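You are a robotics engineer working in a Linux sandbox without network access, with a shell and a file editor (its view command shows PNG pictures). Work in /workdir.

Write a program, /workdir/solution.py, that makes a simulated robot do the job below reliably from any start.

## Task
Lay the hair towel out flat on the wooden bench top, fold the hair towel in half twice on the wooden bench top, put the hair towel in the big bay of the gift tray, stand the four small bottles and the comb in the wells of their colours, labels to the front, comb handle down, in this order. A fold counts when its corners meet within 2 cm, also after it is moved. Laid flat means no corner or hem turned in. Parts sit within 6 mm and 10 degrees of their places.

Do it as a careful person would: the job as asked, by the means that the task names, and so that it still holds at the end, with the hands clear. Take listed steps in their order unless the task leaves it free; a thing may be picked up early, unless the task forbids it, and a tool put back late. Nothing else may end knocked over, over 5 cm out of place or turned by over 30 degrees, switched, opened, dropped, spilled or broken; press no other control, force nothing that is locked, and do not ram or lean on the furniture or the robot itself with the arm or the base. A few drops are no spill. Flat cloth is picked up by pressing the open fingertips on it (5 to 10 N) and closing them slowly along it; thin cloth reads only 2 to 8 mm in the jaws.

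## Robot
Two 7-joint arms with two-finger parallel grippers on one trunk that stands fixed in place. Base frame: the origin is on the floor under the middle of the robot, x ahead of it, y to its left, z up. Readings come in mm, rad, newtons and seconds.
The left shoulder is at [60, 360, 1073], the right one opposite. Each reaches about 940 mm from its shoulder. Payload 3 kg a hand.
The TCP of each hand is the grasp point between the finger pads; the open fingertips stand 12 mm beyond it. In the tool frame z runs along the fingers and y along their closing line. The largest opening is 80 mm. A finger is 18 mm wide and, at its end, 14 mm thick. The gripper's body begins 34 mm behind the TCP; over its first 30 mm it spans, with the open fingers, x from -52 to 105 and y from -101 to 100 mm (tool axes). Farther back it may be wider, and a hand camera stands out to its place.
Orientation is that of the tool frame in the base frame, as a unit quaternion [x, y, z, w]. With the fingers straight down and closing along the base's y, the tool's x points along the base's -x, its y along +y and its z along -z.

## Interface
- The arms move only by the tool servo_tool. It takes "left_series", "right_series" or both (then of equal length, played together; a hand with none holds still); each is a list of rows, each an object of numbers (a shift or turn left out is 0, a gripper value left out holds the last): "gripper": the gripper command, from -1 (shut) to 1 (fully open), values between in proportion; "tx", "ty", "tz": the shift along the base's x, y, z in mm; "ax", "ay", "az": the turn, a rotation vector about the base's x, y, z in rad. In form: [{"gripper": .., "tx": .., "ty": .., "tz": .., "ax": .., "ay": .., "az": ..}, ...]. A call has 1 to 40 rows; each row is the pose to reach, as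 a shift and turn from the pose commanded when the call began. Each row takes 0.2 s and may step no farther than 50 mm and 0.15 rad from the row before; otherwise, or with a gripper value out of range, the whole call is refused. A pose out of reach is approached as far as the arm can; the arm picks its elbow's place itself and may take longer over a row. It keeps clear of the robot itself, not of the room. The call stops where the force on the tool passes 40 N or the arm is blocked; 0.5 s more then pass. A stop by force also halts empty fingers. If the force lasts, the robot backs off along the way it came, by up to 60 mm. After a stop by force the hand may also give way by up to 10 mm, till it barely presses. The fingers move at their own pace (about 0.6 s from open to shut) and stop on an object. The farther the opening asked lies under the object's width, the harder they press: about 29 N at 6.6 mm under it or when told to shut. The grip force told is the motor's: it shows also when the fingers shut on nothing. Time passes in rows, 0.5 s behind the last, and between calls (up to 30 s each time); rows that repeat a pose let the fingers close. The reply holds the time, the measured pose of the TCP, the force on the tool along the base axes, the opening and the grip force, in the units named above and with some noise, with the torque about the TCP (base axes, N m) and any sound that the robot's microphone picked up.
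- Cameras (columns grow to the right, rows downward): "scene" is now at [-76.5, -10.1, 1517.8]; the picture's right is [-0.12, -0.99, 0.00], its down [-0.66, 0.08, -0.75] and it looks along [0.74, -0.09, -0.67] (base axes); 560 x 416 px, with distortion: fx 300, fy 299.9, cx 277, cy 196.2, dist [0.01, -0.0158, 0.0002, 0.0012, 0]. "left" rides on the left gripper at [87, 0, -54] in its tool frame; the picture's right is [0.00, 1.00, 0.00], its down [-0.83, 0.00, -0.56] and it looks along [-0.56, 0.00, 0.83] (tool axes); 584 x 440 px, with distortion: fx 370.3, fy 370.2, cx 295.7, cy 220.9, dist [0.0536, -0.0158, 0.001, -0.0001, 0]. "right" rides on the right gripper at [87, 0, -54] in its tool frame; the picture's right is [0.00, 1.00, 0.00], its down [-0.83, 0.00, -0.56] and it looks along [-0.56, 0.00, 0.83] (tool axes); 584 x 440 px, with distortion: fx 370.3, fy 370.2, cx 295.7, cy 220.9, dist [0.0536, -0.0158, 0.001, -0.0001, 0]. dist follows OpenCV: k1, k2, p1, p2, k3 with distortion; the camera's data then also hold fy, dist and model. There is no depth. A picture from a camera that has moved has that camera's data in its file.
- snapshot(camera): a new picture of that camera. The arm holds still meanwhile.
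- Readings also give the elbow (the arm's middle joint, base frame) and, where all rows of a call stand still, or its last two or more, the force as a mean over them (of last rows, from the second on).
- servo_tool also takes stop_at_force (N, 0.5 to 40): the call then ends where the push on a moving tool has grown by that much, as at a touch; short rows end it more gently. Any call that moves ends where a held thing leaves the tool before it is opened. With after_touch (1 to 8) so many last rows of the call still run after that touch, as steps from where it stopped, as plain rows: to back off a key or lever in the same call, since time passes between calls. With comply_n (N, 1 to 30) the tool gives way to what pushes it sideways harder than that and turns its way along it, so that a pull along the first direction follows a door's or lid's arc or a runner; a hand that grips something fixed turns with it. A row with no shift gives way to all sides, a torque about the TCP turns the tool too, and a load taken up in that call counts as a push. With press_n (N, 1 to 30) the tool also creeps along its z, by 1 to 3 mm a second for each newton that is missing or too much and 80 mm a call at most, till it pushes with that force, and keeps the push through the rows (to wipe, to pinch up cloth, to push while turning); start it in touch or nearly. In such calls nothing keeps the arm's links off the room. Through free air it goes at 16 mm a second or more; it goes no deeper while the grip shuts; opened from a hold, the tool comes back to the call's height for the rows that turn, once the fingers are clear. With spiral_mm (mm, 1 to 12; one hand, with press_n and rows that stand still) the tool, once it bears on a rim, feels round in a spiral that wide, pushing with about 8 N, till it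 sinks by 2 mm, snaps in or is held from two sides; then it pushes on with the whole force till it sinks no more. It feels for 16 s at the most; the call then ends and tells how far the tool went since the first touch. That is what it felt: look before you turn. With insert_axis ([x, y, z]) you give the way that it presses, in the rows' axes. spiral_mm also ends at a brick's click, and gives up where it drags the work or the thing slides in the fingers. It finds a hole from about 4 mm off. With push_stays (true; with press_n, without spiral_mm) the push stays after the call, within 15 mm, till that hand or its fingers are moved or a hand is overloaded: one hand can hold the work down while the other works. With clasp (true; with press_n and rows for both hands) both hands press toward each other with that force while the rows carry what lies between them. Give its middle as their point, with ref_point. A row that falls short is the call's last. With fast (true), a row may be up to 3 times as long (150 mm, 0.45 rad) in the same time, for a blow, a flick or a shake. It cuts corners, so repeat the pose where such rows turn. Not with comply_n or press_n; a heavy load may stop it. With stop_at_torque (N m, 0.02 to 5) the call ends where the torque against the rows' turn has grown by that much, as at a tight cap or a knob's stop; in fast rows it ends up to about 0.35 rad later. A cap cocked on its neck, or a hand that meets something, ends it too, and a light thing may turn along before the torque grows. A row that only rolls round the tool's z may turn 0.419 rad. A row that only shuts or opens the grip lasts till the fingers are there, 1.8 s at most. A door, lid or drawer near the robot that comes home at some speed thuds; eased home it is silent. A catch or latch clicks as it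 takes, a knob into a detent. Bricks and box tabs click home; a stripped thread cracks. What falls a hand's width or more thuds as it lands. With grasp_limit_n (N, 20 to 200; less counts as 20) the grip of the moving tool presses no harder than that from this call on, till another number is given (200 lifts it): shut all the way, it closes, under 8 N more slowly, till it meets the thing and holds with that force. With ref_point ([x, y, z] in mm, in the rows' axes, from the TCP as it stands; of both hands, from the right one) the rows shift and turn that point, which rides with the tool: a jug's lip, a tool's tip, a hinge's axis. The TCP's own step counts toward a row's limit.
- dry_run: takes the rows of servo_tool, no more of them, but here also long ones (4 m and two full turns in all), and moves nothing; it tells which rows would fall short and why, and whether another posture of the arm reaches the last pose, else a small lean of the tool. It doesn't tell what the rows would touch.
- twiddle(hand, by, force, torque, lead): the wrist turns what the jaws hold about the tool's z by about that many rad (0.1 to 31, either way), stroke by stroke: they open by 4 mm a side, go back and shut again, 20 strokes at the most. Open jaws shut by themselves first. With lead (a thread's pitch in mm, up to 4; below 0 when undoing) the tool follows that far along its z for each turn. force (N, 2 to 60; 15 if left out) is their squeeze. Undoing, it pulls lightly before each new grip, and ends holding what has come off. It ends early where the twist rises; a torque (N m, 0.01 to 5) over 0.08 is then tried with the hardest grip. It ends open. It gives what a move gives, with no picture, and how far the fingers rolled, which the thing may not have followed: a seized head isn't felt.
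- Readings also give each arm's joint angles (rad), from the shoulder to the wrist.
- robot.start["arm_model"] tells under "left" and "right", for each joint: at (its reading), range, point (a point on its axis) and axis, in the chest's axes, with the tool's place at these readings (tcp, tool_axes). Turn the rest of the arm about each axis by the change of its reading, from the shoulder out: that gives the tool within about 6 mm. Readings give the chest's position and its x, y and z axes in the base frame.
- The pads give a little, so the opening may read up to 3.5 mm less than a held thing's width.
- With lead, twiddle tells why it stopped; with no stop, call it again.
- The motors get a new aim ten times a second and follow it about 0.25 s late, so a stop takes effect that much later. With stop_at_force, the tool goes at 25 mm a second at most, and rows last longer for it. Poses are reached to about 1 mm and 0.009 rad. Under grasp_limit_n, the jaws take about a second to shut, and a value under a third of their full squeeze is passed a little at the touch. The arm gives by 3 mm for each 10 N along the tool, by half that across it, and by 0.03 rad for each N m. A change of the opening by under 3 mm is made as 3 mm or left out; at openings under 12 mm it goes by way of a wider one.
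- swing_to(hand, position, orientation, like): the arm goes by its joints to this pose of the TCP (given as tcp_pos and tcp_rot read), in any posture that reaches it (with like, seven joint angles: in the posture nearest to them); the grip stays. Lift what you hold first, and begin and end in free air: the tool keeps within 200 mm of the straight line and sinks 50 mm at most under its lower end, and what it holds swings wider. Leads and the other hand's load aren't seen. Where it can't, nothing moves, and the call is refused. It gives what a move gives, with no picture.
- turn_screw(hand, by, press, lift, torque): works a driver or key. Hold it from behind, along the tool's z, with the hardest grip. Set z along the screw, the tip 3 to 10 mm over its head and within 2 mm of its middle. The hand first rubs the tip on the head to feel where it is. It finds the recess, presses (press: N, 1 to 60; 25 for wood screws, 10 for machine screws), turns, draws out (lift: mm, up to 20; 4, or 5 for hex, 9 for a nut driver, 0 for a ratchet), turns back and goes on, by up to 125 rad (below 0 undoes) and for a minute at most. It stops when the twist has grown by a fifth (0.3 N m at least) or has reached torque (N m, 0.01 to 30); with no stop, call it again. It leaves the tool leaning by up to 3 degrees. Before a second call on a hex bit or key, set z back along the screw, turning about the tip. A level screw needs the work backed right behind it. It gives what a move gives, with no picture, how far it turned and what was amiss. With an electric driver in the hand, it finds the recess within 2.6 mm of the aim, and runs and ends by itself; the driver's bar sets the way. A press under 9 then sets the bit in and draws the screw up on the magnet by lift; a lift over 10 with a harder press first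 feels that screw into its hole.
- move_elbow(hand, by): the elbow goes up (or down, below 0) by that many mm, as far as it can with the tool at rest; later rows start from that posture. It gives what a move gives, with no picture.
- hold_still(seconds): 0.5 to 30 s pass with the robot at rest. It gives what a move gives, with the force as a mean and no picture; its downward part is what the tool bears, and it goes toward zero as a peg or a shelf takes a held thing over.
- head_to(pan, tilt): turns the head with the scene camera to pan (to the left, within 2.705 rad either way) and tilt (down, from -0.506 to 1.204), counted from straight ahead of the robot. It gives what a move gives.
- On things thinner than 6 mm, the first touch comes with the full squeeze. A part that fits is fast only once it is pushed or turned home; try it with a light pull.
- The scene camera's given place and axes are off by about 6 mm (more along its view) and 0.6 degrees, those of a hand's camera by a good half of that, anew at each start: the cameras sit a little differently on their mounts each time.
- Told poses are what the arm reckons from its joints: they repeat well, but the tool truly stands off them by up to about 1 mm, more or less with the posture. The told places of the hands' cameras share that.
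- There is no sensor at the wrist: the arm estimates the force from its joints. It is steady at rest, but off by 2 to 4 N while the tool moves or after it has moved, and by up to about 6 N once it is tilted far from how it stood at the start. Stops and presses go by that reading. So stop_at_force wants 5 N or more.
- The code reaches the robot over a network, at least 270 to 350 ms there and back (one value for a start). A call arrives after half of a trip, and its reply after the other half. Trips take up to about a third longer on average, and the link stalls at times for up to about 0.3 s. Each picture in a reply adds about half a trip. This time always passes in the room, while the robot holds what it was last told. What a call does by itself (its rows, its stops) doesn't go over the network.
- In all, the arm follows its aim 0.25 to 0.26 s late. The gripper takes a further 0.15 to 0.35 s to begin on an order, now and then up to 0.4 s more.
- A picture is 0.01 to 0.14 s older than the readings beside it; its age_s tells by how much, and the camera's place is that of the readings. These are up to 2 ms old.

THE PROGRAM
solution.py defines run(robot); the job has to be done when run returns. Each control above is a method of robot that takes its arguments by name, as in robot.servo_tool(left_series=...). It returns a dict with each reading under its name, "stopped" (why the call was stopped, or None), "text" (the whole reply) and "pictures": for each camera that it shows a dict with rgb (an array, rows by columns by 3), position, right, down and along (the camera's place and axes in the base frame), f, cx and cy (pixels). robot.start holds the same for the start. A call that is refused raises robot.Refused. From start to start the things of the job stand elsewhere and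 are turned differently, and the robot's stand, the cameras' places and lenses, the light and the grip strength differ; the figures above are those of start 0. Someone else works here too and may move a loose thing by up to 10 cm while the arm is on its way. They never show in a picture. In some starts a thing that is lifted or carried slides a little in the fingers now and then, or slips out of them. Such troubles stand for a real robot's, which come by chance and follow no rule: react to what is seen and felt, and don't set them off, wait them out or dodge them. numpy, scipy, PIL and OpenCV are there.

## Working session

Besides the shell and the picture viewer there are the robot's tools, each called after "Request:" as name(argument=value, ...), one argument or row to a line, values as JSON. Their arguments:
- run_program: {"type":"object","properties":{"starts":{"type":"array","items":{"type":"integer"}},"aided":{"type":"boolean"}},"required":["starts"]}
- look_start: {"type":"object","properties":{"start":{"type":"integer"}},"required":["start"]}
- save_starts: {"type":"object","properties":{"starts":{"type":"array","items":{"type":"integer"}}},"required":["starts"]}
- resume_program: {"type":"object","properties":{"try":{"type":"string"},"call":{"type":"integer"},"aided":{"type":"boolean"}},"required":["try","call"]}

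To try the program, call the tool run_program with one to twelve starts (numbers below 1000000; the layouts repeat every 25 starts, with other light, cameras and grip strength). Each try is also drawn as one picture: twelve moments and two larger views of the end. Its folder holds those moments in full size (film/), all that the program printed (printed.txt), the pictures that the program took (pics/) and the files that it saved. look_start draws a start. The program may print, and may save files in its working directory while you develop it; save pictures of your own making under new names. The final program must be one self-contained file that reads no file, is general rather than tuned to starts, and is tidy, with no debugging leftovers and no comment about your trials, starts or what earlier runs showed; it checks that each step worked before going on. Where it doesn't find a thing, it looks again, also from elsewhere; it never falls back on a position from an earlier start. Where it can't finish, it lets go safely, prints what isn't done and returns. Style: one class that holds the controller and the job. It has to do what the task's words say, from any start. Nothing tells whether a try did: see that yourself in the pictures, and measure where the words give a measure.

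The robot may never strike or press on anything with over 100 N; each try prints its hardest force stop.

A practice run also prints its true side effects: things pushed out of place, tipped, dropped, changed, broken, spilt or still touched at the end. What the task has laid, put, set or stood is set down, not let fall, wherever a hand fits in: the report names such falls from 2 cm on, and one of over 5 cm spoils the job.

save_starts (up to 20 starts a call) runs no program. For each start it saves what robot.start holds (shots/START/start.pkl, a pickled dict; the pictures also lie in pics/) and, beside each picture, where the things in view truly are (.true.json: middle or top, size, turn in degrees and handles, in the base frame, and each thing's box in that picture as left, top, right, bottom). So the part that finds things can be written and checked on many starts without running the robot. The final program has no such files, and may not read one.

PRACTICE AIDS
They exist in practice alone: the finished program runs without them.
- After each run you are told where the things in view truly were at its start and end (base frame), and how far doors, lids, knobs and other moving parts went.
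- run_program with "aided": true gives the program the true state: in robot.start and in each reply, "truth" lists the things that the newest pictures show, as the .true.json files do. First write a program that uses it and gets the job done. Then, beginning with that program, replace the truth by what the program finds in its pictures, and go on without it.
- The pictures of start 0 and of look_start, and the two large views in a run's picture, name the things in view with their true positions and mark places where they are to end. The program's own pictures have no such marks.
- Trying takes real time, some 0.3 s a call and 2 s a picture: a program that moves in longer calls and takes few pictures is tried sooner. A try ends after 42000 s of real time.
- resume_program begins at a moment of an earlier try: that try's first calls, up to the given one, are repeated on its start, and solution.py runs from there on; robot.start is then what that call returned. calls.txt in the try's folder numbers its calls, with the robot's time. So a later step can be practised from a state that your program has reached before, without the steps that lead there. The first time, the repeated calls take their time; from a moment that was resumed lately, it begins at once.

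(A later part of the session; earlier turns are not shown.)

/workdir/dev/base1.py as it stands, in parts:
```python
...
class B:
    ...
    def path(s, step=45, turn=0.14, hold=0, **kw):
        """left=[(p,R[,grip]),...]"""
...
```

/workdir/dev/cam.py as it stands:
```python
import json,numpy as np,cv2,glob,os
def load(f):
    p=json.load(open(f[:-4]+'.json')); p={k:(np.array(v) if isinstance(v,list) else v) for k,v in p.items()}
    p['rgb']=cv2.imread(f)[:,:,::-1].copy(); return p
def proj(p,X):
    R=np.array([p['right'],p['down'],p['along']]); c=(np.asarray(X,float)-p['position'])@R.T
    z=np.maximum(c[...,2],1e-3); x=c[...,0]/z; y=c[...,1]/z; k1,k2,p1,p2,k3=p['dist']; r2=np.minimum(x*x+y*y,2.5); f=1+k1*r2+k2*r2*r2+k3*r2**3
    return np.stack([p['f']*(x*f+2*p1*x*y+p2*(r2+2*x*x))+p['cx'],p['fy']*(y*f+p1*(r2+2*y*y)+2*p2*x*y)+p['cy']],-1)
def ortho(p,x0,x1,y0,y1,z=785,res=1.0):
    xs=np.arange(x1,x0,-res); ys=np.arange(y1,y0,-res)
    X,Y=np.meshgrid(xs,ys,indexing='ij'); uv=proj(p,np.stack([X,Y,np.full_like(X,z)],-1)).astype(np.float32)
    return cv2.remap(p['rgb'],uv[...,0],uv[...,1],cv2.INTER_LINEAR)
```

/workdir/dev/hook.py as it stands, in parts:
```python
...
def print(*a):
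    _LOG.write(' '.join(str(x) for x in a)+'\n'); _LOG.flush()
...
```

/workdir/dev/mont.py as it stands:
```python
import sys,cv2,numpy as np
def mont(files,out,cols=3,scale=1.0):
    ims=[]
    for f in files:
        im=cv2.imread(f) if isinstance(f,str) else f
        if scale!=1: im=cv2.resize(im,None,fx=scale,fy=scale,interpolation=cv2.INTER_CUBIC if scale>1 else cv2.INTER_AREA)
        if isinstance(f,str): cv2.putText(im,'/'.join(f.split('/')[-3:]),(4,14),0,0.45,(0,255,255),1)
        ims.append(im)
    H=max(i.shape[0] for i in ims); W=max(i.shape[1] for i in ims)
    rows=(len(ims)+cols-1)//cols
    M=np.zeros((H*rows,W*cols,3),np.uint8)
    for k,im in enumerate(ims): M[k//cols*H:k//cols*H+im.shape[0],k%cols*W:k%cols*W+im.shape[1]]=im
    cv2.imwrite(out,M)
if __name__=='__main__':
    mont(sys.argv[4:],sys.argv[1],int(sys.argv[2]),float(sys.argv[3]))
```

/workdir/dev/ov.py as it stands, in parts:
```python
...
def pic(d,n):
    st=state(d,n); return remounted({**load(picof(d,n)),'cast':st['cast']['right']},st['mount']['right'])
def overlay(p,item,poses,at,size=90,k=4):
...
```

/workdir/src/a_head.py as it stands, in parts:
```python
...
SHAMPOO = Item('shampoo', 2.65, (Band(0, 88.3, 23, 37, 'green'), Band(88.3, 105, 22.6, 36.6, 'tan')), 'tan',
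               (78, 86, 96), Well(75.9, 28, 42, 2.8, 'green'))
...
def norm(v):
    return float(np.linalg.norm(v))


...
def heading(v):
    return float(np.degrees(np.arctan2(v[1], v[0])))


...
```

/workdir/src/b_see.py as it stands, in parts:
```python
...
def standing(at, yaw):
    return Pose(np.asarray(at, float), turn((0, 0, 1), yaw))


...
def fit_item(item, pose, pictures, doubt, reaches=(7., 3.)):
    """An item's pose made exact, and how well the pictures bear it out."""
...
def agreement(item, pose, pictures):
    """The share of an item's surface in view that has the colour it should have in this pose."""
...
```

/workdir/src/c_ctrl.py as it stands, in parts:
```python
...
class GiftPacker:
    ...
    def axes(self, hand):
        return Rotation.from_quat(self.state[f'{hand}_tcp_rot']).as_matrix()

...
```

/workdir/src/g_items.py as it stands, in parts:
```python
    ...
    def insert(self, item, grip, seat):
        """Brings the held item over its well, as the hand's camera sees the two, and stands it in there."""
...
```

```bash
cd /workdir && sed -n '/^#605 /,$p' runs/048_start607/log.txt | grep -v "^  way" | cut -c1-210 | head -90
```

```text
#605 t1716 find_packet [[[666.8, -239.6] [1.0, -0.0] 213.81 151.15] 784.00] -> [[[671.6, -239.5] [1.0, -0.1] 220.91 150.58] 13.91] | w 79.9 79.9 | [[571, -302, 811], [569, -307, 787], [558, -301, 792], [560, -3
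  search serum [563.9, -511.8, 788.6] [0.0, 0.0, 1.0] 0.00 0.40
  search hair oil [734.4, -441.2, 779.8] [0.0, 0.0, 1.0] 0.00 0.52
  search shampoo [640.7, -559.2, 794.9] [0.0, -1.0, 0.0] 1.30 0.82
  inspect shampoo [639.8, -559.9, 797.7] [1.6, -57.3, 1.2] 1.56 0.80 0.00 0.00 | T [641.0, -613.0] z779.0 y2.0 t90
  search conditioner [623.7, -492.6, 788.0] [0.0, 0.0, 1.0] 165.90 0.63
  search comb [564.1, -451.5, 788.0] [0.0, 0.0, 1.0] 179.03 0.54
  inspect hair oil [734.4, -441.4, 780.0] [0.0, 0.0, 57.3] 4.06 0.45 19.33 4.06 | T [734.0, -442.0] z780.0 y-175.0 t0
  inspect shampoo [639.9, -559.8, 797.4] [1.5, -57.3, 1.6] 1.38 0.76 0.00 0.00 | T [641.0, -613.0] z779.0 y2.0 t90
PLAN shampoo 31.27 22.60 [0.0, 0.0, 96.0] [[642.3, -655.7, 800.1] -89.68 [-3.2, 43.4] None] [[833.1, -163.8, 880.0] 90.02 [-0.0, 45.0] None]
   #622 right hand out of reach, approached as far as the arm can: row 11 (row 11: joint 1 at its end (1 is at the shoulder); short by 5.0 mm and 0.087 rad)
#622 t1753 transfer  -> !! the right hand fell short of [ 642. -656.  845.] | w 79.9 36.3 | 
Standing the things in their wells: the right hand fell short of [ 642. -656.  845.].
  inspect shampoo [639.9, -559.5, 797.4] [1.5, -57.3, 1.2] 1.44 0.78 0.00 0.00 | T [641.0, -613.0] z779.0 y2.0 t90
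  inspect hair oil [734.2, -441.5, 780.0] [0.0, 0.0, 57.3] 3.60 0.45 20.08 -0.46 | T [734.0, -442.0] z780.0 y-175.0 t0
PLAN shampoo 62.87 23.00 [0.0, 0.0, 78.0] [[642.0, -637.5, 799.1] -89.63 [-3.7, 36.2] None] [[664.2, -24.8, 858.0] 120.00 [-26.3, 45.5] None]
   #636 right hand out of reach, approached as far as the arm can: row 22 (row 22: joint 1 at its end (1 is at the shoulder); short by 7.0 mm and 0.122 rad)
   #637 right hand out of reach, approached as far as the arm can: row 1 (row 1: joint 1 at its end (1 is at the shoulder); short by 6.0 mm and 0.105 rad)
#637 t1785 transfer  -> !! the right hand fell short of [ 642. -637.  845.] | w 79.9 37.3 | 
Standing the things in their wells: the right hand fell short of [ 642. -637.  845.].
  inspect hair oil [734.2, -441.6, 780.0] [0.0, 0.0, 57.3] 3.86 0.48 17.90 0.26 | T [734.0, -442.0] z780.0 y-175.0 t0
  inspect shampoo [639.9, -559.8, 797.5] [1.4, -57.3, 1.4] 1.36 0.78 0.00 0.00 | T [641.0, -613.0] z779.0 y2.0 t90
PLAN shampoo 31.67 22.60 [0.0, 0.0, 96.0] [[642.3, -655.8, 799.8] -89.89 [-3.5, 43.6] None] [[833.1, -163.8, 880.0] 90.02 [-0.0, 45.0] None]
   #651 right hand out of reach, approached as far as the arm can: row 13 (row 13: joint 1 at its end (1 is at the shoulder); short by 1.0 mm and 0.122 rad)
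   #652 right hand out of reach, approached as far as the arm can: row 1 (row 1: joint 1 at its end (1 is at the shoulder); short by 1.0 mm and 0.105 rad)
#652 t1816 transfer  -> !! the right hand fell short of [ 642. -656.  845.] | w 79.9 36.6 | 
Standing the things in their wells: the right hand fell short of [ 642. -656.  845.].
  inspect shampoo [640.0, -559.7, 797.5] [1.4, -57.3, 1.3] 1.30 0.77 0.00 0.00 | T [641.0, -613.0] z779.0 y2.0 t90
PLAN shampoo 31.76 22.60 [0.0, 0.0, 96.0] [[642.3, -655.7, 799.7] -89.97 [-3.5, 43.7] None] [[833.1, -163.8, 880.0] 90.02 [-0.0, 45.0] None]
   #662 right hand out of reach, approached as far as the arm can: row 12 (row 12: joint 1 at its end (1 is at the shoulder); short by 7.0 mm and 0.105 rad)
#662 t1836 transfer  -> !! the right hand fell short of [ 642. -656.  845.] | w 79.9 36.3 | 
Standing the things in their wells: the right hand fell short of [ 642. -656.  845.].
  inspect shampoo [640.1, -559.9, 797.2] [1.4, -57.3, 1.5] 1.34 0.79 0.00 0.00 | T [641.0, -613.0] z779.0 y2.0 t90
PLAN shampoo 158.43 23.00 [0.0, 0.0, 78.0] [[642.0, -637.8, 799.2] -88.62 [-3.2, -1.6] None] [[631.2, -24.8, 798.5] 180.00 [0.0, 0.0] None]
  hover shampoo [-0.1, 0.8, -0.0] 0.64 0.91 | T [641.0, -613.0] z779.0 y2.0 t90
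  shut 22.80 23.00 26.30 [0.2, 0.0, 0.5]
  held shampoo [-0.5, -0.3, 1.2] [0.3, 0.2, -0.0] 0.77 slid [0.1, 0.1, -2.3] [0.0, 0.0, 1.2] 0.58 [659.8, -521.0, 866.6] 22.80 | T [689.0, -566.0] z845.0 y11.0 t92
   #680 stopped stopped in row 25 (right hand): the force on the tool changed by as much as was asked; the commanded pose now 
#681 t1884 transfer  -> None | w 79.9 35.6 | 
  inspect shampoo [708.6, -25.9, 797.6] [-57.3, 0.0, 0.5] -90.07 0.72 0.00 0.00 | T [656.0, -26.0] z779.0 y-90.0 t90
  inspect hair oil [734.1, -441.4, 780.0] [0.0, 0.0, 57.3] 3.95 0.48 19.26 0.09 | T [734.0, -442.0] z780.0 y-175.0 t0
  inspect shampoo [708.6, -25.7, 797.5] [-57.3, 0.1, 0.6] -90.13 0.72 0.00 0.00 | T [656.0, -26.0] z779.0 y-90.0 t90
PLAN hair oil 1.25 28 [0.0, 0.0, 55.0] [[734.1, -441.4, 835.0] 153.95 [0.0, 0.0] None] [[833.1, -256.8, 839.0] 150.02 [0.0, 0.0] None]
  hover hair oil [-1.1, 0.2, 0.0] 0.33 1.00 | T [734.0, -442.0] z780.0 y-175.0 t0
  shut 27.10 28 25.90 [0.4, -0.3, 0.5]
  held hair oil [-2.1, 1.1, -0.0] [0.6, -0.6, -0.0] 0.38 slid [-0.3, -0.2, -5.1] [0.1, -0.2, -0.0] 0.23 [771.5, -371.7, 841.6] 27.10 | T [771.0, -372.0] z841.0 y-177.0 t0
  held hair oil [-1.7, 0.8, 0.0] [0.1, -0.1, -0.0] 0.26 slid [0.5, -0.3, -4.9] [-0.4, -0.1, 0.0] 0.19 [833.0, -256.7, 820.1] 27.10 | T [833.0, -257.0] z820.0 y-180.0 t0
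  tray [832.2, -256.5, 784.0] 0.73
  down [0.2, 0.2, -0.1] [-0.10 -1.10 4.00]
#709 t1944 transfer  -> None | w 79.9 40.3 | 
  inspect hair oil [835.4, -256.9, 784.0] [-1.5, -0.2, 57.3] -179.32 0.36 18.63 0.67 | T [834.0, -257.0] z784.0 y-179.0 t0
  inspect shampoo [708.4, -25.8, 797.9] [-57.3, -0.1, 1.0] -89.97 0.71 0.00 0.00 | T [656.0, -26.0] z779.0 y-90.0 t90
PLAN shampoo 158.06 23.00 [0.0, 0.0, 78.0] [[630.4, -25.9, 799.2] 180.05 [-1.0, 2.8] None] [[705.7, -8.2, 798.5] 150.00 [0.0, -0.0] None]
  hover shampoo [0.3, -0.3, -0.0] 0.75 0.91 | T [656.0, -26.0] z779.0 y-90.0 t90
  shut 22.80 23.00 26.40 [-0.2, 0.5, 0.4]
  held shampoo [0.0, -0.0, 0.9] [0.0, -0.3, 0.2] 0.74 slid [0.1, -0.2, -1.5] [0.1, -0.0, 2.5] 0.73 [708.1, -26.2, 859.8] 22.80 | T [656.0, -26.0] z841.0 y-89.0 t90
   #731 stopped stopped in row 25 (right hand): the force on the tool changed by as much as was asked; the commanded pose now 
#732 t1997 transfer  -> None | w 79.9 35.6 | 
  inspect shampoo [773.1, -48.0, 797.8] [-49.8, 28.3, 1.0] -119.70 0.63 0.00 0.00 | T [727.0, -22.0] z779.0 y-120.0 t90
  inspect shampoo [773.4, -47.9, 797.9] [-49.8, 28.3, 1.0] -119.70 0.67 0.00 0.00 | T [727.0, -22.0] z779.0 y-120.0 t90
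PLAN shampoo 160.29 23.00 [0.0, 0.0, 78.0] [[705.5, -9.3, 799.3] 150.35 [1.9, 5.4] None] [[561.2, -24.8, 798.5] 180.00 [0.0, 0.0] None]
  hover shampoo [0.2, -0.3, -0.0] 0.51 0.91 | T [727.0, -22.0] z779.0 y-120.0 t90
  shut 22.40 23.00 25.80 [-0.2, -0.3, -0.3]
  held shampoo [-0.1, -0.6, 0.7] [0.0, 0.0, 0.2] 0.80 slid [0.0, 0.0, -1.6] [-0.1, -0.4, 2.0] 0.76 [708.9, -36.5, 860.8] 22.40 | T [658.0, -23.0] z840.0 y-131.0 t91
   #753 stopped stopped in row 25 (right hand): the force on the tool changed by as much as was asked; the commanded pose now 
#754 t2048 transfer  -> None | w 79.9 35.6 | 
  inspect shampoo [639.2, -22.8, 797.1] [-57.3, -0.2, 1.2] -89.65 0.72 0.00 0.00 | T [586.0, -23.0] z779.0 y90.0 t90
  inspect shampoo [639.2, -23.1, 797.5] [-57.3, -0.1, 0.8] -89.77 0.65 0.00 0.00 | T [586.0, -23.0] z779.0 y90.0 t90
PLAN shampoo 160.57 23.00 [0.0, 0.0, 78.0] [[561.2, -23.3, 798.6] 0.19 [-0.8, -6.0] None] [[701.2, -24.7, 798.5] 0.00 [0.0, 0.0] None]
  hover shampoo [0.4, -0.2, 0.0] 0.52 0.98 | T [586.0, -23.0] z779.0 y90.0 t90
  shut 22.80 23.00 26.20 [0.1, -0.1, -0.2]
  held shampoo [0.0, -0.7, 1.0] [-0.0, -0.0, -0.5] 0.18 slid [-0.4, 0.6, -4.5] [0.0, -0.2, -0.0] 0.13 [709.0, -24.1, 860.4] 22.80 | T [656.0, -24.0] z842.0 y98.0 t90
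#776 t2095 transfer  -> None | w 79.9 35.6 | 
  inspect shampoo [778.5, -26.0, 797.7] [-57.3, -0.0, 1.0] -90.01 0.72 0.00 0.00 | T [726.0, -26.0] z779.0 y-90.0 t90
  inspect shampoo [778.6, -26.1, 797.7] [-57.3, 0.1, 0.7] -90.11 0.70 0.00 0.00 | T [726.0, -26.0] z779.0 y-90.0 t90
PLAN shampoo 157.95 23.00 [0.0, 0.0, 78.0] [[700.6, -26.0, 798.7] 179.91 [-0.7, 2.6] None] [[561.2, -24.8, 798.5] 180.00 [0.0, 0.0] None]
  hover shampoo [-0.7, -0.6, -0.0] 0.74 0.91 | T [726.0, -26.0] z779.0 y-90.0 t90
  shut 22.80 23.00 26.40 [-0.3, -0.6, -0.7]
  held shampoo [0.0, -0.4, 1.2] [0.0, 0.1, 0.2] 0.81 slid [0.0, 0.1, -1.4] [0.0, -0.2, 2.1] 0.75 [685.5, -25.5, 861.1] 22.80 | T [634.0, -26.0] z842.0 y-104.0 t91
   #798 stopped stopped in row 25 (right hand): the force on the tool changed by as much as was asked; the commanded pose now 
#799 t2146 transfer  -> None | w 79.9 35.6 | 
  inspect shampoo [640.5, -25.4, 797.9] [-57.3, 0.3, 0.6] -90.36 0.71 0.00 0.00 | T [588.0, -25.0] z779.0 y-90.0 t90
  inspect shampoo [640.6, -25.3, 797.8] [-57.3, 0.1, 0.9] -90.17 0.70 0.00 0.00 | T [588.0, -25.0] z779.0 y-90.0 t90
PLAN shampoo 157.55 23.00 [0.0, 0.0, 78.0] [[562.6, -25.2, 799.0] 179.85 [-0.9, 2.1] None] [[705.7, -8.2, 798.5] 150.00 [0.0, -0.0] None]
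  hover shampoo [0.5, -0.6, -0.0] 0.75 0.91 | T [588.0, -25.0] z779.0 y-90.0 t90
  shut 22.80 23.00 26.20 [0.4, 0.5, -0.2]
  held shampoo [-0.1, -0.6, 1.0] [-0.0, -0.2, 0.6] 0.82 slid [0.1, 0.1, -1.5] [-0.0, -0.2, 0.6] 0.66 [708.5, -36.8, 860.5] 22.80 | T [658.0, -23.0] z842.0 y-106.0 t90
#822 t2199 transfer  -> None | w 79.9 35.6 | 
  inspect shampoo [774.2, -48.1, 798.3] [-49.8, 28.3, 0.8] -119.65 0.64 0.00 0.00 | T [728.0, -22.0] z779.0 y-120.0 t90
  inspect shampoo [774.3, -48.3, 797.6] [-49.9, 28.2, 1.1] -119.63 0.62 0.00 0.00 | T [728.0, -22.0] z779.0 y-120.0 t90
```

```bash
cd /workdir && sed -n '/^#701 /,$p' runs/048_start606/log.txt | grep -v "^  way" | cut -c1-230 | head -60; python3 - <<'E'
import pickle,glob
d=pickle.load(open(sorted(glob.glob('shots/*/start.pkl'))[0],'rb'))
import pprint; pprint.pprint(d['arm_model']['right'],width=200,compact=True)
E
```

```text
#701 t2072 find_packet [[[667.3, -240.1] [1.0, -0.0] 218.05 152.34] 784.00] -> [[[667.4, -239.0] [1.0, -0.0] 223.42 152.87] 17.85] | w 80.1 79.9 | [[568, -306, 787], [568, -309, 804], [563, -309, 798], [556, -301, 795]] 0.26 MAX 1
  search serum [567.9, -515.2, 787.6] [0.0, 0.0, 1.0] 0.00 0.44
  search hair oil [636.9, -613.6, 779.1] [0.0, 0.0, 1.0] 0.00 0.32
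  search shampoo [693.3, -576.1, 777.0] [0.0, 0.0, 1.0] 68.20 0.46
  search conditioner [627.7, -495.7, 787.4] [0.0, 0.0, 1.0] 165.91 0.64
  search comb [567.5, -455.2, 788.0] [0.0, 0.0, 1.0] -178.29 0.50
  inspect shampoo [692.6, -576.5, 780.0] [0.0, 0.0, 57.3] 76.32 0.49 0.00 0.00 | T [692.0, -577.0] z780.0 y156.0 t0
PLAN shampoo 8.36 37.00 [0.0, 0.0, 78.0] [[692.6, -576.5, 858.0] 76.32 [-1.8, -7.3] None] [[833.3, -164.2, 862.0] 180.15 [7.5, 0.0] None]
  hover shampoo [0.2, -0.8, 0.0] 0.39 1.00 | T [692.0, -577.0] z780.0 y156.0 t0
  shut 37.20 37.00 22.00 [0.2, 0.4, -0.0]
  held shampoo [0.7, -0.6, -0.0] [-0.1, -0.6, -0.0] 0.68 slid [0.7, -0.0, -1.9] [-0.1, -1.0, -0.0] 0.66 [754.5, -521.3, 841.7] 37.20 | T [754.0, -524.0] z841.0 y175.0 t2
  held shampoo [0.6, 0.7, 0.0] [0.1, -0.2, -0.0] 0.63 slid [0.4, 0.7, -2.3] [0.2, -0.2, -0.0] 0.69 [833.4, -164.4, 819.8] 37.20 | T [833.0, -165.0] z819.0 y-100.0 t0
  tray [832.9, -163.6, 784.0] 0.73
   #719 stopped stopped in row 11 (right hand): the force on the tool changed by as much as was asked; the commanded pose now 
  down [0.9, -0.3, 21.6] [2.10 -0.10 -0.40]
  held shampoo [-0.3, -0.1, 0.0] [0.3, 0.1, -0.0] 0.64 slid [-0.8, -0.2, -5.6] [0.6, 0.1, -0.0] 0.61 [831.8, -163.4, 819.9] 37.20 | T [831.0, -164.0] z819.0 y-100.0 t0
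  tray [832.7, -163.7, 784.0] 0.72
   #722 stopped stopped in row 11 (right hand): the force on the tool changed by as much as was asked; the commanded pose now 
  down [0.8, -0.0, 21.7] [1.80 -0.80 -0.90]
  held shampoo [-0.1, -0.2, -0.0] [-0.3, -0.0, -0.0] 0.69 slid [-1.0, -0.3, -6.7] [0.3, 0.1, 0.0] 0.62 [832.9, -163.1, 819.7] 37.20 | T [832.0, -164.0] z819.0 y-100.0 t0
  tray [832.6, -163.7, 784.0] 0.73
   #725 stopped stopped in row 11 (right hand): the force on the tool changed by as much as was asked; the commanded pose now 
  down [0.4, -0.0, 21.5] [1.60 -0.70 -0.40]
#728 t2137 transfer  -> !! the shampoo does not go in | w 80.1 50.2 | 
Standing the things in their wells: the shampoo does not go in.
  inspect shampoo [693.2, -575.9, 780.0] [0.0, 0.0, 57.3] 75.73 0.51 0.00 0.00 | T [692.0, -576.0] z780.0 y156.0 t0
PLAN shampoo 9.75 23.00 [0.0, 0.0, 78.0] [[693.2, -575.9, 858.0] -14.27 [14.5, -3.7] None] [[833.3, -164.2, 862.0] 90.15 [-0.0, 15.0] None]
  hover shampoo [-1.3, -0.1, 0.0] 0.45 1.00 | T [692.0, -576.0] z780.0 y156.0 t0
  shut 24.20 23.00 22.20 [-0.5, 0.0, 0.1]
  held shampoo [0.8, 0.3, -0.0] [-2.2, -0.1, 0.1] 0.76 slid [-0.7, -0.2, -5.0] [-1.9, 0.2, 0.1] 0.50 [751.8, -525.6, 842.8] 24.20 | T [753.0, -524.0] z841.0 y175.0 t3
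  held shampoo [-0.6, -0.5, -0.0] [0.1, -1.3, -0.0] 0.63 slid [-0.6, -1.8, -3.9] [-0.0, -1.7, -0.0] 0.64 [834.3, -164.5, 820.3] 24.20 | T [834.0, -166.0] z819.0 y-99.0 t0
  tray [833.6, -163.6, 784.0] 0.59
   #747 stopped stopped in row 11 (right hand): the force on the tool changed by as much as was asked; the commanded pose now 
  down [-0.6, -1.4, 21.3] [1.40 -1.00 -2.10]
  held shampoo [-0.1, 0.6, 0.0] [-0.1, -1.1, -0.0] 0.71 slid [-0.0, -0.5, -5.6] [-0.2, -0.6, -0.0] 0.65 [833.1, -163.3, 819.9] 24.20 | T [833.0, -162.0] z819.0 y-98.0 t1
  tray [833.6, -163.6, 784.0] 0.57
   #750 stopped stopped in row 10 (right hand): the force on the tool changed by as much as was asked; the commanded pose now 
  down [0.2, -0.4, 20.8] [2.50 -2.00 -1.20]
  held shampoo [-0.0, 0.3, 0.0] [0.1, 0.1, -0.0] 0.77 slid [-0.1, -0.4, -4.7] [0.0, -0.1, -0.0] 0.69 [833.5, -163.3, 819.8] 24.00 | T [834.0, -162.0] z818.0 y-97.0 t2
  tray [834.3, -163.3, 784.0] 0.58
   #753 stopped stopped in row 11 (right hand): the force on the tool changed by as much as was asked; the commanded pose now 
  down [0.1, -1.0, 20.7] [1.80 -1.00 -0.30]
#756 t2199 transfer  -> !! the shampoo does not go in | w 80.1 36.7 | 
Standing the things in their wells: the shampoo does not go in.
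  inspect shampoo [693.4, -574.8, 780.0] [0.0, 0.0, 57.3] 78.25 0.49 0.00 0.00 | T [693.0, -575.0] z780.0 y159.0 t0
PLAN shampoo 10.13 37.00 [0.0, 0.0, 78.0] [[693.4, -574.8, 858.0] -101.75 [-1.5, -7.3] None] [[833.3, -164.2, 862.0] 0.15 [7.5, 0.0] None]
  hover shampoo [-0.8, 0.2, 0.0] 0.40 1.00 | T [693.0, -575.0] z780.0 y159.0 t0
  shut 37.20 37.00 21.80 [0.8, 0.3, 0.2]
  held shampoo [-0.4, -1.1, -0.0] [-0.1, 0.2, 0.0] 0.60 slid [-0.3, -2.9, -4.6] [-0.3, 2.0, 0.0] 0.53 [754.4, -520.6, 842.7] 37.20 | T [755.0, -523.0] z841.0 y177.0 t2
  held shampoo [0.3, -0.7, 0.0] [-1.3, 0.3, -0.0] 0.45 slid [2.1, -0.3, -5.1] [-1.4, -0.2, -0.0] 0.50 [832.8, -164.5, 820.6] 37.20 | T [833.0, -165.0] z820.0 y-98.0 t0
  tray [835.1, -163.7, 784.0] 0.64
   #775 stopped stopped in row 10 (right hand): the force on the tool changed by as much as was asked; the commanded pose now 
  down [-0.7, -0.0, 21.5] [2.40 -0.60 0.40]
  held shampoo [-0.3, -0.3, 0.0] [-0.7, 0.1, -0.0] 0.44 slid [1.7, -0.1, -4.9] [-0.6, -0.5, -0.0] 0.49 [834.2, -164.3, 819.4] 37.20 | T [835.0, -164.0] z818.0 y-99.0 t2
  tray [834.1, -164.1, 784.0] 0.61
   #778 stopped stopped in row 11 (right hand): the force on the tool changed by as much as was asked; the commanded pose now 
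  down [-0.0, 0.0, 21.5] [0.70 -1.10 -1.30]
  held shampoo [0.4, 0.3, -0.0] [0.4, -0.3, -0.0] 0.49 slid [2.6, 0.6, -5.4] [-0.3, -0.5, -0.0] 0.46 [834.0, -164.0, 819.5] 37.20 | T [835.0, -164.0] z818.0 y-99.0 t2
  tray [834.5, -164.0, 784.0] 0.65
   #781 stopped stopped in row 11 (right hand): the force on the tool changed by as much as was asked; the commanded pose now 
{'at': [-1.16658, -0.33249, 0.01379, 2.54329, 0.00279, 0.93166, -1.15331],
 'axis': [[0.0, 0.0, 1.0], [0.9194, 0.3933, 0.0], [-0.1284, 0.3001, 0.9452], [0.9142, 0.4053, -0.0045], [0.3226, -0.7343, -0.5972], [0.9149, 0.4037, -0.0022], [-0.0024, 0.0, -1.0]],
 'point': [[60.0, -360.0, 0.0], [60.0, -360.0, 0.0], [19.4, -265.2, 298.7], [51.2, -336.4, 325.6], [195.3, -663.3, 162.5], [195.3, -663.3, 162.5], [230.5, -743.8, 55.4]],
 'range': [[-2.86234, 2.86234], [-1.72788, 1.72788], [-2.86234, 2.86234], [0.10472, 3.03687], [-2.86234, 2.86234], [-0.57596, 3.12414], [-3.64774, 2.07694]],
 'slides': [False, False, False, False, False, False, False],
 'tcp': [230.3, -743.8, -44.6],
 'tool_axes': [[-1.0, 0.0019, 0.0024], [0.0019, 1.0, 0.0], [-0.0024, 0.0, -1.0]]}
```

```bash
cd /workdir && sed -n '/^#292 /,$p' runs/048_start602/log.txt | cut -c1-230 | head -48; grep -h "out of reach" runs/048*/log.txt | sed -E 's/.*#[0-9]+ (left|right).*\(row [0-9]+: ([^;]*);.*/\1 \2/' | sort | uniq -c; cat dev/lib.py dev/ov.py
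```

```text
#292 t824 find_packet [[[667.3, -240.3] [1.0, -0.0] 223.41 151.43] 784.00] -> [[[667.2, -242.3] [1.0, -0.0] 220.93 153.22] 16.89] | w 79.6 80.0 | [[572, -309, 810], [569, -314, 787], [558, -308, 792], [560, -312, 803]] 0.25 MAX 14
  search serum [568.2, -514.3, 788.9] [0.0, 0.0, 1.0] 0.00 0.37
  search hair oil [697.4, -385.2, 780.4] [0.0, 0.0, 1.0] 0.00 0.46
  search shampoo [696.6, -481.3, 779.0] [0.0, 0.0, 1.0] 15.79 0.57
  search conditioner [628.1, -494.4, 791.3] [0.0, 0.0, 1.0] 164.73 0.60
  search comb [567.9, -454.5, 788.0] [0.0, 0.0, 1.0] -178.61 0.41
  inspect hair oil [697.0, -385.8, 780.0] [0.0, 0.0, 57.3] -79.59 0.42 18.45 -79.59 | T [697.0, -386.0] z780.0 y-82.0 t0
PLAN hair oil 1.45 28 [0.0, 0.0, 55.0] [[697.0, -385.8, 835.0] -64.59 [0.0, 0.0] None] [[833.6, -257.5, 839.0] 14.99 [0.0, 0.0] None]
  hover hair oil [0.1, -1.7, 0.0] 0.32 1.00 | T [697.0, -386.0] z780.0 y-82.0 t0
  shut 27.40 28 23.50 [0.3, 0.4, 0.2]
  way 697,-385,842 718,-366,842 739,-346,842 760,-326,842 781,-306,842 802,-287,842 823,-267,842 833,-257,844
   #305 stopped stopped in row 4 (right hand): the held thing left the tool; the commanded pose is now the measured one
  way 716,-367,842 697,-386,842 697,-386,840
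   #307 stopped stopped in row 11 (right hand): the force on the tool changed by as much as was asked; the commanded pose now 
#307 t860 transfer  -> !! stopped in row 11 (right hand): the force on the tool change | w 79.6 0.0 | 
Standing the things in their wells: stopped in row 11 (right hand): the force on the tool changed by as much as was asked; the commanded pose now lies on the row's line, as far along as the tool got.
  inspect hair oil [696.9, -385.9, 780.0] [0.0, 0.0, 57.3] -78.50 0.42 21.21 1.09 | T [697.0, -386.0] z780.0 y-81.0 t0
PLAN hair oil 1.45 28 [0.0, 0.0, 55.0] [[696.9, -385.9, 835.0] 116.50 [0.0, 0.0] None] [[833.6, -257.5, 839.0] 14.99 [0.0, 0.0] None]
  hover hair oil [-0.3, 0.3, 0.0] 0.30 1.00 | T [697.0, -386.0] z780.0 y-81.0 t0
  shut 27.40 28 23.50 [0.0, -0.2, -0.7]
  way 696,-386,842 713,-369,842 730,-353,842 748,-337,842 765,-321,842 782,-305,842 799,-289,842 816,-273,842 833,-257,844 833,-257,844
   #321 stopped stopped in row 4 (right hand): the held thing left the tool; the commanded pose is now the measured one
  way 708,-375,842 696,-385,842 696,-385,840
   #323 stopped stopped in row 11 (right hand): the force on the tool changed by as much as was asked; the commanded pose now 
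#323 t897 transfer  -> !! stopped in row 11 (right hand): the force on the tool change | w 79.6 0.0 | 
Standing the things in their wells: stopped in row 11 (right hand): the force on the tool changed by as much as was asked; the commanded pose now lies on the row's line, as far along as the tool got.
  inspect hair oil [696.7, -386.4, 780.0] [0.0, 0.0, 57.3] -77.52 0.40 20.41 0.97 | T [697.0, -387.0] z780.0 y-80.0 t0
PLAN hair oil 2.59 28 [0.0, 0.0, 55.0] [[696.7, -386.4, 835.0] 57.48 [-4.0, -6.3] None] [[833.6, -257.5, 839.0] 134.99 [5.3, -5.3] None]
  hover hair oil [0.0, -0.4, 0.0] 0.26 1.00 | T [697.0, -387.0] z780.0 y-80.0 t0
  shut 27.20 28 23.80 [0.0, 0.3, -0.0]
  way 696,-386,842 719,-364,842 742,-343,842 765,-321,842 787,-300,842 810,-278,842 833,-257,844 833,-257,844
   #337 stopped stopped in row 4 (right hand): the held thing left the tool; the commanded pose is now the measured one
  way 715,-368,842 696,-386,842 696,-386,840
#339 t936 transfer  -> !! the fingers are empty | w 79.6 0.0 | 
Standing the things in their wells: the fingers are empty.
  not kept hair oil [-1.3, -0.5, 0.0] 0.01
  search hair oil [716.9, -395.6, 798.9] [0.9, -0.3, -0.1] 159.02 0.43
  inspect hair oil [718.4, -395.2, 796.7] [53.7, -19.7, -3.3] -112.80 0.57 35.38 -51.14 | T [756.0, -409.0] z774.0 y-111.0 t90
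  inspect shampoo [696.5, -483.0, 780.0] [0.0, 0.0, 57.3] 17.08 0.54 0.00 0.00 | T [697.0, -482.0] z780.0 y106.0 t0
PLAN shampoo 8.51 37.00 [0.0, 0.0, 78.0] [[696.5, -483.0, 858.0] 17.08 [-7.2, -2.2] None] [[833.6, -164.5, 862.0] 179.99 [7.5, -0.0] None]
  hover shampoo [-0.3, -0.2, 0.0] 0.50 1.00 | T [697.0, -482.0] z780.0 y106.0 t0
  shut 37.00 37.00 24.00 [-0.0, -0.0, 0.4]
  way 696,-482,842 718,-464,842 740,-446,842 762,-427,842 781,-408,842 787,-381,842 793,-354,842 798,-326,842 804,-299,842 810,-272,842 816,-245,842 822,-218,842 827,-191,842 833,-164,844 833,-164,844
  held shampoo [0.3, 0.8, 0.1] [-0.5, -0.8, -0.1] 0.75 slid [1.4, 1.8, -2.7] [-1.3, -1.5, -0.2] 0.63 [752.2, -431.4, 842.4] 37.00 | T [751.0, -435.0] z841.0 y137.0 t4
  held shampoo [-0.9, -0.7, -0.0] [0.6, 0.3, -0.0] 0.75 slid [-0.5, -0.7, -4.6] [0.5, 0.3, -0.0] 0.59 [833.7, -164.3, 819.6] 37.00 | T [833.0, -164.0] z820.0 y-92.0 t0
  tray [832.1, -164.3, 784.0] 0.72
  down [1.1, -0.3, 0.1] [-0.80 -0.50 0.30]
#363 t989 transfer  -> None | w 79.6 50.0 | 
     54 right joint 1 at its end (1 is at the shoulder)
import glob,json,sys,pickle
sys.path.insert(0,'/workdir/dev')
for _f in sorted(glob.glob('/workdir/src/[a-y]_*.py'))[:0]: pass
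exec(''.join(open(f).read() for f in sorted(glob.glob('/workdir/src/[a-y]_*.py'))))
from cam import load,ortho
from mont import mont
np.set_printoptions(precision=1,suppress=True,linewidth=200)
import os
def picof(d,n):
    calls=[l.split() for l in open(d+'/calls.txt') if l[0].isdigit()]
    snaps=[int(c[0]) for c in calls if 'snapshot' in c]
    files=sorted((f for f in glob.glob(d+'/pics/*.png') if not os.path.basename(f).startswith('000')),key=lambda f:int(os.path.basename(f).split('_')[0]))
    return files[snaps.index(n)-len(snaps)]
import sys; sys.path.insert(0,'/workdir/dev')
from lib import *
def state(d,n):
    H=pickle.load(open(d+'/states.pkl','rb')); return H[min(n,len(H))-1][2]
def pic(d,n):
    st=state(d,n); return remounted({**load(picof(d,n)),'cast':st['cast']['right']},st['mount']['right'])
def overlay(p,item,poses,at,size=90,k=4):
    u,v=project(p,at).astype(int); x0,y0=u-size,v-size
    im=cv2.warpAffine(p['rgb'][:,:,::-1],np.array([[k,0,-x0*k+(k-1)/2],[0,k,-y0*k+(k-1)/2]],float),(2*size*k,2*size*k),flags=cv2.INTER_CUBIC)
    im=np.clip(im*1.5,0,255).astype(np.uint8)
    for pose,c in zip(poses,[(0,0,255),(0,255,255),(255,0,255)]):
        for q in project(p,placed(pose,item_edges(item,(p['position']-pose.at)@pose.axes)))[:,0]:
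            cv2.circle(im,(int((q[0]-x0)*k+(k-1)/2),int((q[1]-y0)*k+(k-1)/2)),1,c,-1)
    return im
```

```bash
cd /workdir && grep -c "joint 1" runs/04[3-7]*/log.txt | grep -v ":0"; sed -n '/^#415 /,$p' runs/048_start603/log.txt | grep -v "^  way" | cut -c1-200 | head -34; python3 - <<'E'
import sys; sys.path.insert(0,'dev')
from ov import *
H=pickle.load(open('runs/048_start603/states.pkl','rb'))
last=None
for i,(t,p,d) in enumerate(H):
    if d.get('tray') and (last is None or norm(d['tray'][0]-last)>0.01): last=d['tray'][0]; print(i+1,t,last,heading(d['tray'][1][:,0]))
E
sed -n 700,722p runs/048_start606/calls.txt
```

```text
#415 t1233 find_packet [[[775.1, 99.5] [-0.0, 1.0] 209.00 145.00] 780.00] -> [[[777.8, 105.5] [-0.0, 1.0] 216.64 152.52] 10.13] | w 79.4 80.0 | [[847, 3, 788], [852, 3, 796], [844, 10, 803], [849, 10,
#419 t1251 slide [left [[777.8, 105.5] [-0.0, 1.0] 216.64 152.52] [595.3, 134.0] 0.00 807.50] -> [[595.3, 134.0] [1.0, 0.0] 216.64 152.52] | w 69.5 80.0 | [[493, 62, 786], [493, 58, 794], [500, 65, 80
#422 t1260 find_packet [[[595.3, 134.0] [1.0, 0.0] 216.64 152.52] 780.00] -> [[[595.3, 136.6] [1.0, 0.1] 214.80 150.58] 7.80] | w 79.4 80.0 | [[493, 62, 786], [493, 58, 794], [500, 65, 803], [501, 60,
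  traysupport 0.69
#430 t1278 measure_tray [] -> None | w 79.4 80.0 | 
#435 t1300 lay_in_bay [[[595.3, 136.6] [1.0, 0.1] 214.80 150.58]] -> [[665.1, -152.6] [1.0, -0.0] 214.80 150.58] | w 79.4 35.5 | [[552, -214, 792], [553, -218, 800], [565, -215, 808], [562, -219, 788]
  traysupport 0.71
#443 t1319 measure_tray [] -> None | w 79.4 80.0 | 
#445 t1322 find_packet [[[665.1, -152.6] [1.0, -0.0] 214.80 150.58] 784.00] -> [[[666.9, -153.2] [1.0, -0.1] 222.90 151.12] 16.83] | w 79.4 80.0 | [[552, -214, 792], [553, -218, 800], [565, -215, 808]
  search serum [569.1, -415.4, 788.6] [0.0, 0.0, 1.0] 0.00 0.40
  search hair oil [563.4, -492.6, 781.4] [0.0, 0.0, 1.0] 0.00 0.28
  search shampoo [726.3, -375.9, 778.8] [0.0, 0.0, 1.0] 29.26 0.64
  search conditioner [628.3, -396.3, 789.5] [0.0, 0.0, 1.0] 167.23 0.58
  search comb [568.8, -354.9, 788.0] [0.0, 0.0, 1.0] 177.78 0.52
  inspect hair oil [563.3, -493.6, 780.0] [0.0, 0.0, 57.3] -17.11 0.41 12.30 -17.11 | T [562.0, -492.0] z780.0 y-17.0 t0
  inspect shampoo [726.4, -378.1, 780.0] [0.0, 0.0, 57.3] 34.00 0.60 0.00 0.00 | T [725.0, -377.0] z780.0 y123.0 t0
PLAN hair oil 2.50 28 [0.0, 0.0, 55.0] [[563.3, -493.6, 835.0] 27.89 [6.6, 3.5] None] [[831.0, -175.5, 839.0] 43.19 [5.5, 5.1] None]
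  hover hair oil [0.7, 0.2, 0.0] 0.44 1.00 | T [562.0, -492.0] z780.0 y-17.0 t0
  shut 27.20 28 24.10 [0.3, -0.0, 0.2]
  held hair oil [1.6, -0.7, 0.0] [-1.3, -0.9, -0.0] 0.35 slid [1.1, -1.0, -6.5] [-0.2, -0.3, 0.0] 0.27 [646.5, -493.5, 841.4] 27.20 | T [646.0, -493.0] z840.0 y-14.0 t0
  held hair oil [-0.4, -2.2, -0.0] [0.1, -0.3, -0.0] 0.45 slid [1.9, -0.1, -3.4] [-0.4, -0.8, -0.0] 0.38 [830.9, -175.7, 820.2] 27.20 | T [830.0, -176.0] z816.0 y-2.0 t0
  tray [831.4, -175.5, 784.0] 0.69
   #467 stopped stopped in row 16 (right hand): the force on the tool changed by as much as was asked; the commanded pose now 
  down [0.2, -1.5, 7.3] [0.90 -0.60 -0.60]
#468 t1376 transfer  -> None | w 79.4 40.1 | 
  inspect hair oil [833.4, -176.0, 784.0] [-1.3, -0.2, 57.3] 179.14 0.43 20.17 0.95 | T [831.0, -175.0] z784.0 y-2.0 t0
  inspect shampoo [726.7, -378.4, 780.0] [0.0, 0.0, 57.3] 33.96 0.60 0.00 0.00 | T [725.0, -377.0] z780.0 y123.0 t0
PLAN shampoo 10.00 37.00 [0.0, 0.0, 78.0] [[726.7, -378.4, 858.0] 33.96 [-12.4, -8.4] None] [[834.0, -82.5, 862.0] 178.19 [15.0, -0.5] None]
  hover shampoo [-0.4, -0.3, 0.0] 0.43 1.00 | T [725.0, -377.0] z780.0 y123.0 t0
  shut 37.00 37.00 25.80 [0.4, 0.0, 0.2]
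  held shampoo [0.9, -0.6, -0.1] [0.6, -0.4, -0.1] 0.68 slid [1.0, 0.4, -4.5] [0.4, -0.9, -0.1] 0.51 [753.3, -290.0, 843.9] 37.00 | T [753.0, -297.0] z842.0 y160.0 t8
  held shampoo [0.4, -0.5, 0.0] [0.5, 0.7, -0.0] 0.72 slid [-0.0, -0.4, -1.0] [1.0, 0.5, -0.0] 0.68 [833.9, -82.7, 819.6] 37.00 | T [834.0, -83.0] z819.0 y-93.0 t0
  tray [834.1, -82.0, 784.0] 0.65
  down [0.2, -0.7, 0.2] [1.00 -0.90 0.80]
4 11.6 [ 708. -128.  780.] 0.0
14 35.1 [ 705.2 -141.1  780. ] -0.03128640373831447
431 1285.4 [ 702.6 -153.9  780. ] -1.9515085138350012
444 1322.4 [ 702.8 -154.3  780. ] -1.808052681798461
700 2072.2 s servo_tool
701 2072.5 s snapshot
702 2075.3 s servo_tool
703 2075.6 s snapshot
704 2078.8 s servo_tool
705 2079.1 s snapshot
706 2085.4 s servo_tool
707 2085.8 s snapshot
708 2089.3 s servo_tool
709 2089.6 s snapshot
710 2095.6 s servo_tool
711 2095.9 s snapshot
712 2099.3 s servo_tool
713 2101.3 s servo_tool
714 2103.5 s servo_tool
715 2103.8 s snapshot
716 2108.2 s servo_tool
717 2110.4 s servo_tool
718 2110.7 s snapshot
719 2113.8 s servo_tool
720 2115.7 s servo_tool
721 2116.0 s snapshot
722 2119.1 s servo_tool
```

```bash
cd /workdir && cat dev/ins.py; cat > /tmp/a.py <<'E'
import sys; sys.path.insert(0,'/workdir/dev')
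from ov import *
d='runs/048_start606'
P=[pic(d,n) for n in (707,709,711,715,718)]
true=standing((692.4,-576.7,780),66); est=standing((692.6,-576.5,780),76.3)
ims=[overlay(p,SHAMPOO,[true,est],true.at+(0,0,55),size=85,k=3) for p in P[:3]]
raw=[overlay(p,SHAMPOO,[],true.at+(0,0,55),size=85,k=3) for p in P[:3]]
cv2.imwrite('/tmp/o.png',np.vstack([np.hstack(ims),np.hstack(raw)]))
for yaw in range(50,90,4):
    pose,sup=fit_item(SHAMPOO,standing((692.4,-576.7,780),yaw),P[:2],(4,4,0,0,0,8))
    print(yaw,pose.at,heading(pose.axes[:,0]),sup,agreement(SHAMPOO,pose,P[:2]))
E
python3 /tmp/a.py
```

```text
import sys,re; sys.path.insert(0,'/workdir/dev')
from lib import *
BY={i.name:i for i in ITEMS}
def old_samples(pat):
    S=[]
    for d in sorted(glob.glob('/workdir/runs/'+pat)):
        H=pickle.load(open(d+'/states.pkl','rb'))
        calls=[l.split() for l in open(d+'/calls.txt') if l[0].isdigit()]
        snaps=[int(c[0]) for c in calls if 'snapshot' in c]
        files=sorted((f for f in glob.glob(d+'/pics/*.png') if not os.path.basename(f).startswith('000')),key=lambda f:int(os.path.basename(f).split('_')[0]))
        files=files[-len(snaps):]
        J=[json.load(open(f[:-4]+'.json')) for f in files]
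        pairs=[]
        for i in range(len(J)-1):
            t=[np.add(j['position'],260*np.array(j['along'])) for j in J[i:i+2]]
            if snaps[i+1]-snaps[i]==2 and norm(t[0]-t[1])<12 and norm(np.subtract(J[i]['position'],J[i+1]['position']))>40: pairs.append((i,t[0]))
        k=0
        for l in open(d+'/log.txt'):
            m=re.match(r'  inspect (.*?) (\[.*?\]) (\[.*?\]) (\S+) (\S+) (\S+) (\S+) \| T (\[.*?\]) z(\S+) y(\S+) t(\S+)',l)
            if not m: continue
            at=np.array(eval(m[2])); ax=np.array(eval(m[3]))/57.3; tgt=at+50*ax
            for kk in range(k,min(k+3,len(pairs))):
                i,t=pairs[kk]
                if norm((t-tgt)[:2])<25:
                    k=kk+1; st=H[min(snaps[i],len(H))-1][2]
                    S.append(dict(name=d.split('start')[1]+'_%d'%snaps[i],item=m[1],files=files[i:i+2],st=st,at=at,ax=ax,hd=float(m[4]),merit=float(m[5]),T=np.array(eval(m[8])),z=float(m[9]),yaw=float(m[10]),tilt=float(m[11])))
                    break
    return S
def pics(s): return [remounted({**load(f),'cast':s['st']['cast']['right']},s['st']['mount']['right']) for f in s['files']]
if __name__=='__main__':
    S=old_samples('043*'); pickle.dump(S,open('/tmp/ins.pk','wb'))
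    print(len(S))
    for s in S:
        if s['item']=='comb': print(s['name'],s['at'],s['ax'],s['hd'],s['merit'],'|',s['T'],s['z'],s['yaw'],s['tilt'])
50 [ 692.5 -577.4  780. ] 69.87460753225561 0.5361133292840851 0.875351563939619
54 [ 692.7 -576.4  780. ] 77.4627566533662 0.5516442105047951 0.8915213163046625
58 [ 692.7 -576.4  780. ] 77.75307610612865 0.551915798011426 0.8920849330820995
62 [ 692.7 -576.5  780. ] 76.40219530895973 0.5554784971750304 0.8921937997209983
66 [ 692.6 -576.7  780. ] 74.82676877471992 0.5417243375420498 0.891311401538618
70 [ 692.6 -576.6  780. ] 75.50897544589313 0.5446485331869865 0.8916698705473647
74 [ 692.6 -576.6  780. ] 75.88150323136362 0.5533445015076055 0.8916641476428852
78 [ 692.6 -576.6  780. ] 76.11489927645323 0.5429599906412166 0.8916953158186162
82 [ 692.7 -576.4  780. ] 77.1141574787052 0.5531912543687266 0.8935243210191594
86 [ 692.7 -576.4  780. ] 77.13896091041016 0.5531568704814643 0.8934724147788804
```

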